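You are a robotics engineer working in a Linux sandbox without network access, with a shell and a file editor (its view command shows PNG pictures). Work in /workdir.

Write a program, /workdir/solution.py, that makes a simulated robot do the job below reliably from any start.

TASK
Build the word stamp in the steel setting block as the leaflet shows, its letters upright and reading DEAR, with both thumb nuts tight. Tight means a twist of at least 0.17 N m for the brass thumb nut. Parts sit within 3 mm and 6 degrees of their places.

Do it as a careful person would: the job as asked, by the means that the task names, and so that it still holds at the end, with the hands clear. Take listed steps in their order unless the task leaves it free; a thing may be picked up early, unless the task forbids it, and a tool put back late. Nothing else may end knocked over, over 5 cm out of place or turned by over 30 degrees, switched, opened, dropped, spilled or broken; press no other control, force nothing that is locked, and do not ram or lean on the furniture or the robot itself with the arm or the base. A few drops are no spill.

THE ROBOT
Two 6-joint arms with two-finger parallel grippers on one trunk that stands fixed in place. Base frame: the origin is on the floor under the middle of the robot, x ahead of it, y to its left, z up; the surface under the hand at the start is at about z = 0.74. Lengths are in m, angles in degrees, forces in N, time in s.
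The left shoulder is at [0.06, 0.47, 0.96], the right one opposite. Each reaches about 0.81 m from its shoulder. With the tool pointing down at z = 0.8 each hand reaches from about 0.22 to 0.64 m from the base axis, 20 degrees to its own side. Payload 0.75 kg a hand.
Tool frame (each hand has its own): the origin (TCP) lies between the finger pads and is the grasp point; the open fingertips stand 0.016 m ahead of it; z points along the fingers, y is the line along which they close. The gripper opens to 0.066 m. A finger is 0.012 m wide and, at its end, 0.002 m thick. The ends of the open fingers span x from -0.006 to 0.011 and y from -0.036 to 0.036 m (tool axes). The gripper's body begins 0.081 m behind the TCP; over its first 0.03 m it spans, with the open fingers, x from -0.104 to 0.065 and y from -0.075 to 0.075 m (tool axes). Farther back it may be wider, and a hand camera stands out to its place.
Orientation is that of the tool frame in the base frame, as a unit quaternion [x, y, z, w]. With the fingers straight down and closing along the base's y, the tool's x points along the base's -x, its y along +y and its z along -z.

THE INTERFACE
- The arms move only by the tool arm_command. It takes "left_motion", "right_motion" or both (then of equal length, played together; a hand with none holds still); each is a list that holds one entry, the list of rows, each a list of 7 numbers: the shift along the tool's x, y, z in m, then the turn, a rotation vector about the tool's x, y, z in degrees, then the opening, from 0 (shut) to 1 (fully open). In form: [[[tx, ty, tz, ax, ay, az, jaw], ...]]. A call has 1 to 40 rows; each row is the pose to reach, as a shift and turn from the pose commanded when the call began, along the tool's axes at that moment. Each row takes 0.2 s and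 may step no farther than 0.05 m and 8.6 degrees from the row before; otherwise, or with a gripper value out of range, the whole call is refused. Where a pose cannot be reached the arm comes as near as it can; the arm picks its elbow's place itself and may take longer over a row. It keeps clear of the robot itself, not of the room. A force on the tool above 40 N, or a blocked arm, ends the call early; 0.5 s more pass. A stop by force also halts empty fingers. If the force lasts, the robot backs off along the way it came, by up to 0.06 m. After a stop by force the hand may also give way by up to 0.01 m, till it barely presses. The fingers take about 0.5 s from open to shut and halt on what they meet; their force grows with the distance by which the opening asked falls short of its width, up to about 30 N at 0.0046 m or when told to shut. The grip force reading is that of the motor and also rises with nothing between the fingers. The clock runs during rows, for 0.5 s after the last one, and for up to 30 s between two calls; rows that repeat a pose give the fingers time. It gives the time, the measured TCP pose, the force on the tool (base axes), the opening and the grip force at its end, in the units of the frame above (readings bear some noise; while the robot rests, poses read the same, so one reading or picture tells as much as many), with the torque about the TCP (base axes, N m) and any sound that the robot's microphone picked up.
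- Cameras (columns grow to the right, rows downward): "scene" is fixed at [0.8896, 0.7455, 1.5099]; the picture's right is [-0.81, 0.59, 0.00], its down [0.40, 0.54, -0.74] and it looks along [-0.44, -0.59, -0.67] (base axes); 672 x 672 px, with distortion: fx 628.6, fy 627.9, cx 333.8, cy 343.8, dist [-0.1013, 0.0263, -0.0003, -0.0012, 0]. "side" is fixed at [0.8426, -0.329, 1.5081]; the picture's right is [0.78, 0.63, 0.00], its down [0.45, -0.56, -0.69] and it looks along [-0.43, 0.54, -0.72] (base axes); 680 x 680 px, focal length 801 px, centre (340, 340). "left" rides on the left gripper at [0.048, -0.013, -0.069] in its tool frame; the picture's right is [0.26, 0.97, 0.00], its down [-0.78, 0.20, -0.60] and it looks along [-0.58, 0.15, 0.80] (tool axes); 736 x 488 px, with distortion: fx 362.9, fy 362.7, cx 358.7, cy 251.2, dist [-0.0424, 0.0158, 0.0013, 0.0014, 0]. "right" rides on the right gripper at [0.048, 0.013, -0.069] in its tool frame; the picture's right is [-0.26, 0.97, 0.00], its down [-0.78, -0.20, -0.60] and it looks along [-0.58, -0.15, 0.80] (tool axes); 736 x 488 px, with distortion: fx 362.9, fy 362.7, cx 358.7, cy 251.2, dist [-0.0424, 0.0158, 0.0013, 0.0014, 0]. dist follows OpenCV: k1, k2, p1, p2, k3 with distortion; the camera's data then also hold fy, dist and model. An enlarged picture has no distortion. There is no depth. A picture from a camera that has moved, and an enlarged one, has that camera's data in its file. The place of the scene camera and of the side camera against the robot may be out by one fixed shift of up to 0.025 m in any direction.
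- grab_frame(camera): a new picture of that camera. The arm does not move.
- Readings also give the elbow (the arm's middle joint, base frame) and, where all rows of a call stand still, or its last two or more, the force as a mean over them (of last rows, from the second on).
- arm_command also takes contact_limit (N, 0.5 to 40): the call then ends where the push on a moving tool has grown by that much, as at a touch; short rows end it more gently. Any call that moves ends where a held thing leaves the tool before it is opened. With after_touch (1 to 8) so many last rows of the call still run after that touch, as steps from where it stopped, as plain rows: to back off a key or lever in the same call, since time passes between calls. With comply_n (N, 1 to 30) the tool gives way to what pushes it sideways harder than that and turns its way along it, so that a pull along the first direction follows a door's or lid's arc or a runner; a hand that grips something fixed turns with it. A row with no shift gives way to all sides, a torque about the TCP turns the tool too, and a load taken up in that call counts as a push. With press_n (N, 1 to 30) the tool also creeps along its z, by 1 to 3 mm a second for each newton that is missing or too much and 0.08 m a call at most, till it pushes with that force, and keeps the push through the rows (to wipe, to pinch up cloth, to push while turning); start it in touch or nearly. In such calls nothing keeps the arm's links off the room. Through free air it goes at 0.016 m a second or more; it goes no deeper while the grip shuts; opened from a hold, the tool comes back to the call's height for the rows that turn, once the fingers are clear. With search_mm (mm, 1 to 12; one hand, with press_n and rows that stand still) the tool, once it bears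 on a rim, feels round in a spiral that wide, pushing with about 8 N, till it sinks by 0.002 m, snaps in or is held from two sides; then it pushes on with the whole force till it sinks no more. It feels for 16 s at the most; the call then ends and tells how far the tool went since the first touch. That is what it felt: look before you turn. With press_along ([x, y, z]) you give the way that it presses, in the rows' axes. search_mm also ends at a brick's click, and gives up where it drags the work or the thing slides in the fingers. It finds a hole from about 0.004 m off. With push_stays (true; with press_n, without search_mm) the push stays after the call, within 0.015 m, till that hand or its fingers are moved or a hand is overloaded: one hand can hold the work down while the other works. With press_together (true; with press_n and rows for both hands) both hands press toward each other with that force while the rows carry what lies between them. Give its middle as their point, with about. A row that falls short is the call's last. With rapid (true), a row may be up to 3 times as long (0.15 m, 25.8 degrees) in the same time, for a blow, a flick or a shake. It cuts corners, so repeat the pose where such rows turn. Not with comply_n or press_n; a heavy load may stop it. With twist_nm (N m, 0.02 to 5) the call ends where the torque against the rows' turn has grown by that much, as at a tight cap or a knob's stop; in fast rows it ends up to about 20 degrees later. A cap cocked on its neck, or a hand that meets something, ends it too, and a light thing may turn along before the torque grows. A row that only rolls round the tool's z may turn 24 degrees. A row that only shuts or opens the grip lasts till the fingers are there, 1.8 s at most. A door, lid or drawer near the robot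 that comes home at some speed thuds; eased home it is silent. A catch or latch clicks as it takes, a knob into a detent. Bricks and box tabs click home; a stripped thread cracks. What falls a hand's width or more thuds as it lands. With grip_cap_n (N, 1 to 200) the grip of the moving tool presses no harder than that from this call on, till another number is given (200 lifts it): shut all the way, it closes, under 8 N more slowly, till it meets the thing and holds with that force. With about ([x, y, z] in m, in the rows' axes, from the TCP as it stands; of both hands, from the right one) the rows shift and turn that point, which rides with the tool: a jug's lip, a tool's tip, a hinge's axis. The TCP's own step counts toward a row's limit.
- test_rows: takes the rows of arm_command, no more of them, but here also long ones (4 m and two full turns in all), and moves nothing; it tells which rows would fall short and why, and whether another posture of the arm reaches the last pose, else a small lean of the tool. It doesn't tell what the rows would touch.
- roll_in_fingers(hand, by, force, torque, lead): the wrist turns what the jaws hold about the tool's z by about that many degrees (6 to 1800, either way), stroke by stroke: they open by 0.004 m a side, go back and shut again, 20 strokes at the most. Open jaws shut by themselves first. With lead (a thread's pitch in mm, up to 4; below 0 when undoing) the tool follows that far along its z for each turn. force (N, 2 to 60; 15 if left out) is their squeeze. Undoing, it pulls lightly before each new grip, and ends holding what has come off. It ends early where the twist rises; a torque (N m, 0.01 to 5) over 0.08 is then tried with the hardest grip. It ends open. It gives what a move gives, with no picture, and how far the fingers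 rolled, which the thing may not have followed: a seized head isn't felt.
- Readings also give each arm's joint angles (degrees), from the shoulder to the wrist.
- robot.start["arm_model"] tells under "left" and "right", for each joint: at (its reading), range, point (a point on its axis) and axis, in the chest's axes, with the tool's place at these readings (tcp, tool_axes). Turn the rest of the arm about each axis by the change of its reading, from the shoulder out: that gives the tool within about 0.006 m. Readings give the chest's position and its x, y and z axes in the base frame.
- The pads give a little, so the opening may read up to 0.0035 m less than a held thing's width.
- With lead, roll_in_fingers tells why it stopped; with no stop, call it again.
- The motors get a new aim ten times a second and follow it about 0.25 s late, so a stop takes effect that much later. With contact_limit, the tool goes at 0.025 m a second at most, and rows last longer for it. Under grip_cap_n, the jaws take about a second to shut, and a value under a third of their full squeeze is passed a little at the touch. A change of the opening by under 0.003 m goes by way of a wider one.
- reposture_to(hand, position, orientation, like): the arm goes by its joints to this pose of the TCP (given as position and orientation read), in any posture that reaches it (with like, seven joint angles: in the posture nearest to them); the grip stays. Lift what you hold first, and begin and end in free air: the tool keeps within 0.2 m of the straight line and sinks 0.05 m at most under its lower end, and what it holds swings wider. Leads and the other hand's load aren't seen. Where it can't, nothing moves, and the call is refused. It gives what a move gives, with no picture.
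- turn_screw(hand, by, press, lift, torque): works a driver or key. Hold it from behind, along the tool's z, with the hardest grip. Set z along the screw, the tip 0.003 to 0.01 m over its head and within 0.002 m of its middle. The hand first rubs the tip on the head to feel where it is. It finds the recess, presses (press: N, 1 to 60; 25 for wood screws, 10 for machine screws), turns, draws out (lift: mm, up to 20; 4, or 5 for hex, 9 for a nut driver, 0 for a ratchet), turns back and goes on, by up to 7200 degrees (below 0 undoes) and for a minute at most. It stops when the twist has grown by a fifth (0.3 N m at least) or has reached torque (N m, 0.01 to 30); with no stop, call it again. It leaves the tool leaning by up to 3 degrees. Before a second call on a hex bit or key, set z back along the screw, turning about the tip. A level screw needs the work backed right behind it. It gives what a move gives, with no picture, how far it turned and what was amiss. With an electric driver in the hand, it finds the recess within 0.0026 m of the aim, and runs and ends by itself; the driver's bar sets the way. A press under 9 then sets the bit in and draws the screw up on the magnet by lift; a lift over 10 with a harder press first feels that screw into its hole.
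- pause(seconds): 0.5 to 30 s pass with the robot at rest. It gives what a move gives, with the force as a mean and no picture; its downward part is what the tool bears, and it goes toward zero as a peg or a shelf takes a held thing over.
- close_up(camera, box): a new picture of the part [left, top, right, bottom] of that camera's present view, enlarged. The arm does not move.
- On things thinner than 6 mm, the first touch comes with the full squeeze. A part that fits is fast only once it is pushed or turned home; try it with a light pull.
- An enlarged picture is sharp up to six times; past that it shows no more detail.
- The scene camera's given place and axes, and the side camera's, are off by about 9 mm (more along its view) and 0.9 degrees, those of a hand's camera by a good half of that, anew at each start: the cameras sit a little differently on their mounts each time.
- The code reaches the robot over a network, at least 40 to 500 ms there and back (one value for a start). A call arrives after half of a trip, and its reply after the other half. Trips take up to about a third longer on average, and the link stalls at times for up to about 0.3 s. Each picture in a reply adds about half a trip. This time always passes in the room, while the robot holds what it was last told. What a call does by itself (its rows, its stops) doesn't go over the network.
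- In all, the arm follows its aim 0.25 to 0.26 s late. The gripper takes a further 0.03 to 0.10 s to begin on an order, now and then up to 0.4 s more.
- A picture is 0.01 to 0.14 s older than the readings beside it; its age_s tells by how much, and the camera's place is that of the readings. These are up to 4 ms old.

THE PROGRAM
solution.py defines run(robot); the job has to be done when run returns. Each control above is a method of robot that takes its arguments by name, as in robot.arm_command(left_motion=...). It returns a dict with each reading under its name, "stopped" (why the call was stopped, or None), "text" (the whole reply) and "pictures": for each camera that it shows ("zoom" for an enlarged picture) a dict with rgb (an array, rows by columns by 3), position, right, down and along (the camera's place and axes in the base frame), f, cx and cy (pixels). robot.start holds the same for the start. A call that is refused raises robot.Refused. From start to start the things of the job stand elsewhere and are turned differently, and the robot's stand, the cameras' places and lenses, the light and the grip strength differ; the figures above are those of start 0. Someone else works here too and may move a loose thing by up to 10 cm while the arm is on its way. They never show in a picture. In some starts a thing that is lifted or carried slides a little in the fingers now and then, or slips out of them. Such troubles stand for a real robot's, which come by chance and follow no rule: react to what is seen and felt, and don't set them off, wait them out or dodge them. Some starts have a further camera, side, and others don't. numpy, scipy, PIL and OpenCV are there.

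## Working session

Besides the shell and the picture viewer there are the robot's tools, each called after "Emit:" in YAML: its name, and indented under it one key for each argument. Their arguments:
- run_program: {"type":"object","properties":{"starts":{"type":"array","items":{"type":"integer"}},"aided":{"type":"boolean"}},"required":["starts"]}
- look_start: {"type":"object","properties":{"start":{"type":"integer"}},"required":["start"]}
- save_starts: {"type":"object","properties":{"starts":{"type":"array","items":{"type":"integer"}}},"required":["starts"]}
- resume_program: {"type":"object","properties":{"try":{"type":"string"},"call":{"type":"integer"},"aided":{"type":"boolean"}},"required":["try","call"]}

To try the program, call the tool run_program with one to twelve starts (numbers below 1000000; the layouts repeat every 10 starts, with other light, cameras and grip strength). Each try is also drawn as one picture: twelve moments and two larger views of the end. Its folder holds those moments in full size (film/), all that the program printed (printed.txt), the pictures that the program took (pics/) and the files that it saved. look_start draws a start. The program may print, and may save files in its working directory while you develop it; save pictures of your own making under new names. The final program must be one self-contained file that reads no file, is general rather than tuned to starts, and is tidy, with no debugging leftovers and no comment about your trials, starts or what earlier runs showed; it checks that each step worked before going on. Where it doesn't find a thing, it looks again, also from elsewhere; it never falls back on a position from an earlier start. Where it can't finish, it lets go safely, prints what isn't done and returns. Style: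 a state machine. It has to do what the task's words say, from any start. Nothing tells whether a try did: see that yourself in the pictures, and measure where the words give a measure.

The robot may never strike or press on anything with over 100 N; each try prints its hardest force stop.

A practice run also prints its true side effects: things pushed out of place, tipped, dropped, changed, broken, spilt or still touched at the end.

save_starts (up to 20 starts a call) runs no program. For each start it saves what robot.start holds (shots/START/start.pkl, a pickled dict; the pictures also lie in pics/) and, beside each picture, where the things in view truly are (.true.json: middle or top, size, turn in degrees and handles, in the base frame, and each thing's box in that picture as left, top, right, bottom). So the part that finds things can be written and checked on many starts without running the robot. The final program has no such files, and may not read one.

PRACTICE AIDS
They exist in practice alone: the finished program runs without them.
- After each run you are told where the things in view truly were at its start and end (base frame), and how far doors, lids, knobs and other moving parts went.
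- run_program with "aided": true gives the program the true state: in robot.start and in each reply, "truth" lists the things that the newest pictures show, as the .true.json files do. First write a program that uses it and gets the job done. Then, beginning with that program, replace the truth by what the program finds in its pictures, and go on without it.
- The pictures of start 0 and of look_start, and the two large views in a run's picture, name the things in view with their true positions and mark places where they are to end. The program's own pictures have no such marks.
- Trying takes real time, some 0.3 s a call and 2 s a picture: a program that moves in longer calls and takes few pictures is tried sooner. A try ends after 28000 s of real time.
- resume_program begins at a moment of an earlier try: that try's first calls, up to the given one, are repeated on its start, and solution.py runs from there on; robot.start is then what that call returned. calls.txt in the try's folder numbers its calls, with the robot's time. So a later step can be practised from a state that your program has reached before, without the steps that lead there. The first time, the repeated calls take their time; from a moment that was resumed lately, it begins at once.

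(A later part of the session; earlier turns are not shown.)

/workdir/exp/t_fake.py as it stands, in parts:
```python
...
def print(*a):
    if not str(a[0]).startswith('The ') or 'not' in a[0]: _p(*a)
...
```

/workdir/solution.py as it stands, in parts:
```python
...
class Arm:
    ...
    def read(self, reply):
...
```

```bash
cd /workdir && cat src/g_arm.py; cat exp/t_fake.py; timeout 400 python exp/t_fake.py 3 2>&1 | tail -45
```

```text
# ---------------------------------------------------------------- moving

PLAY = np.array([0.12, 0.72, 0.33, 0.09, 0.1, 0.22])
FULL_OPENING = 0.066


class Trouble(Exception):
    """A step didn't work as it should."""


def held_up(sign, q):
    """The aim at which the joints, were they free of friction, would sag to q."""
    reach = np.linalg.norm((links(sign, q)[2][:3, 3] - shoulder_of(sign))[:2])
    return q - (0, 1.8 * reach, 0.45, 0, 0, 0)


def line(sign, start, end, step=0.02):
    """Joint angles along the straight way from start to end, with the wrist kept within its range."""
    a, b = tool_at(sign, start)[:3, 3], tool_at(sign, end)[:3, 3]
    count = int(max(np.linalg.norm(b - a) / step, np.abs(end - start).max() / (step * 400))) + 1
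    shares = np.arange(1, count) / count
    return [joints_for(sign, pose(tool_at(sign, start + s * (end - start))[:3, :3], a + s * (b - a)))
            for s in shares] + [end]


class Arm:
    """One arm, led joint by joint so that its sag and the play of its friction are made up for."""

    def __init__(self, robot, side):
        self.robot, self.side, self.sign = robot, side, SIDES[side]
        self.jaw = FULL_OPENING
        self.read(robot.start)
        self.lost_aim()

    def read(self, reply):
        side = self.side
        self.reply = reply
        self.tool = pose(Rotation.from_quat(reply[side + '_orientation']).as_matrix(), reply[side + '_position'])
        self.q = joints_for(self.sign, self.tool)
        self.opening = reply[side + '_gripper_width']
        self.push = reply.get(side + '_mean force', reply[side + '_ft_force'])[2]
        self.torque = -np.dot(reply[side + '_wrist_torque'], self.tool[:3, 2])

    def call(self, control, **arguments):
        try:
            self.read(getattr(self.robot, control)(**arguments))
        except self.robot.Refused as refusal:
            raise Trouble(f'{control} was refused: {refusal}')
        return self.reply

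    def rows(self, steps, **options):
        """Plays rows given as poses from the present aim; tells why they were stopped, if they were."""
        jaw = float(np.clip(self.jaw / FULL_OPENING, 0, 1))
        rows = [[*step[:3].tolist(), *np.degrees(step[3:]).tolist(), jaw] for step in steps]
        stopped = self.call('arm_command', **{self.side + '_motion': [rows]}, **options)['stopped']
        if stopped:
            self.lost_aim()
        return stopped

    def anchor(self, q):
        """Goes to joint angles q through free air, after which the aim is known exactly."""
        aim = held_up(self.sign, q)
        tool = tool_at(self.sign, aim)
        self.call('reposture_to', hand=self.side, position=tool[:3, 3].tolist(),
                  orientation=Rotation.from_matrix(tool[:3, :3]).as_quat().tolist(),
                  like=np.insert(q, 2, 0.0).tolist())
        self.aim, self.bias, self.way = aim, np.zeros(6), np.sign(q - self.q)

    def lost_aim(self):
        """After the robot has moved its aim by itself, the arm has sagged as far under it as friction lets it."""
        self.way = np.array([0.0, 1.0, 1.0, 0.0, 0.0, 0.0])
        self.aim, self.bias = held_up(self.sign, self.q) + self.way * PLAY, np.zeros(6)

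    def visit(self, aims, **options):
        """Plays one row for each of these nearby aims; tells why it was stopped, if it was."""
        back = inv(tool_at(self.sign, self.aim))
        before, stopped = self.q, self.rows([step_of(back @ tool_at(self.sign, aim)) for aim in aims], **options)
        if not stopped:
            self.aim = aims[-1]
            self.way = np.where(np.abs(self.q - before) > 0.15, np.sign(self.q - before), self.way)
        return stopped

    def trim(self, change):
        """Turns the wrist's three joints a little. They stick in small moves, so they are shaken loose first."""
        wanted, aim = self.q[3:] + change, self.aim.copy()
        moved = np.abs(change) > (0.07, 0.07, 0.25)
        aim[3:] = np.where(moved, wanted, self.q[3:]) + self.bias[3:]
        shaken = aim - np.r_[0, 0, 0, 1.0 * moved]
        stopped = self.visit([shaken, shaken, aim, aim])
        self.bias[3:] += 0.5 * moved * np.clip(wanted - self.q[3:], -0.5, 0.5)
        return stopped

    def sink(self, drop, straight):
        """Lowers the aim by the shoulder alone, or straight down with the wrist's help."""
        rates, change = jacobian(self.sign, self.q), np.zeros(6)
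        joints, axes = ([1, 3, 4], [0, 1, 2]) if straight else ([1], [2])
        change[joints] = np.degrees(np.linalg.solve(rates[axes][:, joints], -drop * UP[axes]))
        return self.visit([self.aim + change * share for share in (0.5, 1, 1, 1)])

    def seek(self, down):
        """Presses along down (tool axes) and feels round for the hole that the held part is to sink into."""
        self.rows([np.zeros(6)] * 5, press_n=6, search_mm=3, press_along=down.tolist())
        self.lost_aim()

    def haul(self, path):
        """Leads the arm slowly along a path against a load, whose drag must not count toward the bias."""
        bias = self.bias.copy()
        stopped = self.follow(path, pace=0.12)
        self.bias = bias
        return stopped

    def relax(self):
        """Takes the aim back to where the arm is, so that it no longer pulls or presses."""
        return self.visit(list(np.linspace(self.aim, held_up(self.sign, self.q) + self.bias, 4)[1:]))

    def roll(self, path, free, **options):
        """Plays a path that mainly turns the last joint; a free hand shows how far its aim is out.

        That shakes all joints but the shoulder loose, so elbow and wrist make up for where it sticks.
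        """
        rates, fix = jacobian(self.sign, self.q)[:3], np.zeros(6)
        fix[2:5] = np.linalg.solve(rates[:, 2:5], rates[:, 1] * np.clip(path[0][1] - self.q[1], -PLAY[1], PLAY[1]))
        stopped = self.visit([held_up(self.sign, q) + self.bias + fix for q in path[:1] + path + path[-1:]], **options)
        if free and not stopped:
            miss = path[-1] + fix - self.q
            miss[1] -= np.clip(miss[1], -PLAY[1], PLAY[1])
            self.bias[:5] += 0.5 * np.clip(miss[:5], -1, 1)
        return stopped

    def follow(self, *legs, pace=1.0):
        """Leads the arm along paths of joint readings, halting between them; tells why it was stopped, if it was."""
        aims, turning_point = [self.aim], self.q.copy()
        led = np.zeros(6, bool)
        for leg in legs:
            marks = aims[-1:]
            for q in leg:
                moved = np.abs(q - turning_point) > 0.03
                self.way = np.where(moved, np.sign(q - turning_point), self.way)
                turning_point = np.where(moved, q, turning_point)
                led |= moved
                aim = held_up(self.sign, q) + self.bias + self.way * PLAY
                marks += line(self.sign, marks[-1], np.where(led, aim, self.aim), 0.04)
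            aims += self.paced(marks, pace) + marks[-1:]
        aims += aims[-1:]
        while len(aims) > 1:
            back = inv(tool_at(self.sign, aims[0]))
            steps = [step_of(back @ tool_at(self.sign, aim)) for aim in aims[1:41]]
            count = next((i for i, step in enumerate(steps) if np.linalg.norm(step[3:]) > 2.8), len(steps))
            stopped = self.rows(steps[:count])
            if stopped:
                return stopped
            aims = aims[count:]
            self.aim = aims[0]
        short = step_of(inv(self.tool) @ tool_at(self.sign, legs[-1][-1]))
        if np.linalg.norm(short[:3]) > 0.03 or np.degrees(np.linalg.norm(short[3:])) > 10:
            self.lost_aim()
            return 'it fell short'
        self.bias += 0.4 * led * np.clip(legs[-1][-1] - self.q, -1, 1)
        return None

    def paced(self, aims, pace):
        """The aims as rows of an even pace that starts and ends gently."""
        tools = [tool_at(self.sign, aim) for aim in aims]
        steps = [step_of(inv(a) @ b) for a, b in zip(tools, tools[1:])]
        costs = [max(np.linalg.norm(s[:3]) / 0.035, np.degrees(np.linalg.norm(s[3:])) / 7.5) + 1e-6 for s in steps]
        marks = np.r_[0, np.cumsum(costs)] / pace
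        times = np.linspace(0, 1, int(1.3 * marks[-1] + 1.5 * np.sqrt(marks[-1])) + 2)[1:]
        along = marks[-1] * (0.5 * times + 0.5 * times ** 2 * (3 - 2 * times))
        return list(np.array([np.interp(along, marks, joint) for joint in np.array(aims).T]).T)

    def grip(self, opening):
        self.jaw = min(opening, FULL_OPENING)
        self.rows([np.zeros(6)] * 3)

    def picture(self):
        return Picture(self.robot.grab_frame(camera=self.side)['pictures'][self.side])
"""kinematic dry run: a fake robot that moves perfectly and a fake vision that knows the truth"""
exec(open('/workdir/tools/dev.py').read())
s=int(sys.argv[1]); T=layout(s)
if len(T)<10: T.append(truepose(.39,.6,-90))
class Fake:
    class Refused(Exception): pass
    def __init__(f):
        f.start=pickle.load(open(f'/workdir/shots/{s}/start.pkl','rb')); f.aim={k:toolof(f.start,k) for k in SIDES}; f.jaw={k:.066 for k in SIDES}; f.n=0; f.t=0; f.torque=0
        f.mount={k:inv(f.aim[k])@Picture(f.start['pictures'][k]).given for k in SIDES}
    def tool(f,k):
        q=joints_for(SIDES[k],f.aim[k]); return tool_at(SIDES[k],2*q-held_up(SIDES[k],q))
    def reply(f):
        r={'stopped':None,'text':'','clock':f.t}; f.n+=1
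        for k in SIDES:
            t=f.tool(k); r.update({k+'_orientation':Rotation.from_matrix(t[:3,:3]).as_quat(),k+'_position':t[:3,3],k+'_gripper_width':f.jaw[k],k+'_ft_force':np.zeros(3),k+'_wrist_torque':-f.torque*t[:3,2],k+'_gripper_force':0})
        return r
    def arm_command(f,left_motion=None,right_motion=None,**o):
        k='left' if left_motion else 'right'; rows=(left_motion or right_motion)[0]; assert 1<=len(rows)<=40,len(rows)
        P=[np.eye(4)]+[pose_of(np.r_[r[:3],np.radians(r[3:6])]) for r in rows]
        for a,b in zip(P,P[1:]):
            d=S6(inv(a)@b); ang=np.linalg.norm(d[3:]); assert np.linalg.norm(d[:3])<50 and (ang<8.6 or (ang<24 and np.linalg.norm(d[:3])<2 and np.hypot(*d[3:5])<2)),d
        f.aim[k]=f.aim[k]@P[-1]; f.jaw[k]=max(rows[-1][6]*.066,J.move.hold.width-.001 if J.move and rows[-1][6]==0 else 0); f.t+=.5+.2*len(rows)
        f.torque=.3*(J.move is not None and J.move.part in J.nuts and rows[-1][6]==0 and J.belief.support[J.move.part]==J.frame and J.hands.height(J.move)<0)
        return f.reply()
    def reposture_to(f,hand,position,orientation,like): f.aim[hand]=pose(Rotation.from_quat(orientation).as_matrix(),position); f.t+=1.5; return f.reply()
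    def grab_frame(f,camera):
        d=dict(f.start['pictures'][camera]); c=f.tool(camera)@f.mount[camera]; d.update(position=c[:3,3],right=c[:3,0],down=c[:3,1],along=c[:3,2]); f.t+=.5; return {'pictures':{camera:d}}
def _find(e,part,*a,**k): e.belief.seat(part,TABLE,shift(z=-.74)@T[e.parts.index(part)],spread(.1,.1)); return True
Eyes.find=_find; Eyes.track=Eyes.confirm=Eyes.gauge_fingers=lambda *a,**k:True; Eyes.map_table=lambda e:e.bare.fill(True)
F=Fake(); J=Job(F); t0=time.time()
for n in('pick','draw','set_down','screw'):
    def w(f,n):
        def g(j):
            m=j.move; print('  ',n,m.part,m.side,'lean %.0f'%angle_between(m.hold.tool[:3,2],-UP),*([j.way*1e3] if n=='draw' else []),'t%.0f'%F.t); return f(j)
        return g
    if n!='pick' or '-v' in sys.argv: setattr(Job,n,w(getattr(Job,n),n))
_p=print
def print(*a):
    if not str(a[0]).startswith('The ') or 'not' in a[0]: _p(*a)
J.run(); _p('layout',s,'calls',F.n,'sim %.0f cpu %.0f'%(F.t,time.time()-t0),'stretch %.0f'%(stud_stretch(J.hands.room(),J.belief.place(J.block))*1e3),'drawn',J.drawn*1e3)
   draw frame left lean 10 [-28.52  28.05   0.  ] t90
   set_down letter D right lean 0 t134
   set_down first nut right lean 1 t433
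   screw first nut left lean 1 t513
   set_down second nut right lean 1 t623
Traceback (most recent call last):
  File "/workdir/exp/t_fake.py", line 40, in <module>
    J.run(); _p('layout',s,'calls',F.n,'sim %.0f cpu %.0f'%(F.t,time.time()-t0),'stretch %.0f'%(stud_stretch(J.hands.room(),J.belief.place(J.block))*1e3),'drawn',J.drawn*1e3)
    ~~~~~^^
  File "/workdir/src/j_job.py", line 45, in run
    state = getattr(self, state.name.lower())()
  File "/workdir/src/j_job.py", line 257, in insert
    hands.start_thread(move)
    ~~~~~~~~~~~~~~~~~~^^^^^^
  File "/workdir/src/i_skills.py", line 388, in start_thread
    self.stroke(move, self.level(move) - PRESS, self.sector(move)[1], twist_nm=SNUG)
    ~~~~~~~~~~~^^^^^^^^^^^^^^^^^^^^^^^^^^^^^^^^^^^^^^^^^^^^^^^^^^^^^^^^^^^^^^^^^^^^^
  File "/workdir/src/i_skills.py", line 375, in stroke
    before, stopped = arm.q[5], self.roll(move, level, [angle], False, **options)
                                ~~~~~~~~~^^^^^^^^^^^^^^^^^^^^^^^^^^^^^^^^^^^^^^^^
  File "/workdir/src/i_skills.py", line 348, in roll
    return arm.roll([self.belief.readings_for(side, tool) for tool in tools], free, **options)
           ~~~~~~~~^^^^^^^^^^^^^^^^^^^^^^^^^^^^^^^^^^^^^^^^^^^^^^^^^^^^^^^^^^^^^^^^^^^^^^^^^^^
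  File "/workdir/src/g_arm.py", line 125, in roll
    stopped = self.visit([held_up(self.sign, q) + self.bias + fix for q in path[:1] + path + path[-1:]], **options)
  File "/workdir/src/g_arm.py", line 79, in visit
    before, stopped = self.q, self.rows([step_of(back @ tool_at(self.sign, aim)) for aim in aims], **options)
                              ~~~~~~~~~^^^^^^^^^^^^^^^^^^^^^^^^^^^^^^^^^^^^^^^^^^^^^^^^^^^^^^^^^^^^^^^^^^^^^^
  File "/workdir/src/g_arm.py", line 57, in rows
    stopped = self.call('arm_command', **{self.side + '_motion': [rows]}, **options)['stopped']
              ~~~~~~~~~^^^^^^^^^^^^^^^^^^^^^^^^^^^^^^^^^^^^^^^^^^^^^^^^^^^^^^^^^^^^^
  File "/workdir/src/g_arm.py", line 48, in call
    self.read(getattr(self.robot, control)(**arguments))
              ~~~~~~~~~~~~~~~~~~~~~~~~~~~~^^^^^^^^^^^^^
  File "/workdir/exp/t_fake.py", line 21, in arm_command
    d=S6(inv(a)@b); ang=np.linalg.norm(d[3:]); assert np.linalg.norm(d[:3])<50 and (ang<8.6 or (ang<24 and np.linalg.norm(d[:3])<2 and np.hypot(*d[3:5])<2)),d
                                                      ^^^^^^^^^^^^^^^^^^^^^^^^^^^^^^^^^^^^^^^^^^^^^^^^^^^^^^^^^^^^^^^^^^^^^^^^^^^^^^^^^^^^^^^^^^^^^^^^^^^^^^
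AssertionError: [  2.18  -3.87   5.27   1.69 -11.09   9.97]
```

```bash
cd /workdir && sed -i 's/^Eyes.find=_find;/Eyes.flipped=lambda *a:False; Eyes.find=_find;/' exp/t_fake.py && for s in 0 1 2 3 4 5 6 7 8 9; do (timeout 500 python exp/t_fake.py $s 2>&1 | tail -1) & done; wait; python - <<'EOF'
import ast,re,collections
src=open('/workdir/solution.py').read(); t=ast.parse(src)
names=collections.Counter(re.findall(r'[A-Za-z_]\w*',src))
defs=[n.name for n in ast.walk(t) if isinstance(n,(ast.FunctionDef,ast.ClassDef))]
tops=[x.id for n in t.body if isinstance(n,ast.Assign) for tg in n.targets for x in ast.walk(tg) if isinstance(x,ast.Name)]
print('used once:',[n for n in defs+tops if names[n]<2])
EOF
```

```text
layout 7 calls 411 sim 903 cpu 57 stretch 577 drawn [-33.32  11.98   0.  ]
layout 1 calls 399 sim 842 cpu 70 stretch 575 drawn [0. 0. 0.]
layout 5 calls 405 sim 840 cpu 75 stretch 550 drawn [0. 0. 0.]
layout 0 calls 474 sim 985 cpu 75 stretch 568 drawn [-14.49  12.61   0.  ]
layout 8 calls 425 sim 894 cpu 76 stretch 507 drawn [0. 0. 0.]
layout 9 calls 428 sim 892 cpu 77 stretch 533 drawn [0. 0. 0.]
layout 6 calls 414 sim 855 cpu 79 stretch 583 drawn [-27.94  25.85   0.  ]
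layout 4 calls 431 sim 936 cpu 79 stretch 587 drawn [-29.34  26.03   0.  ]
layout 2 calls 442 sim 945 cpu 83 stretch 582 drawn [-27.35  26.46   0.  ]
layout 3 calls 429 sim 927 cpu 83 stretch 585 drawn [-28.03  28.68   0.  ]
used once: ['__repr__', 'survey', 'choose', 'verify', 'screw', 'inspect', 'recover', 'retreat']
```

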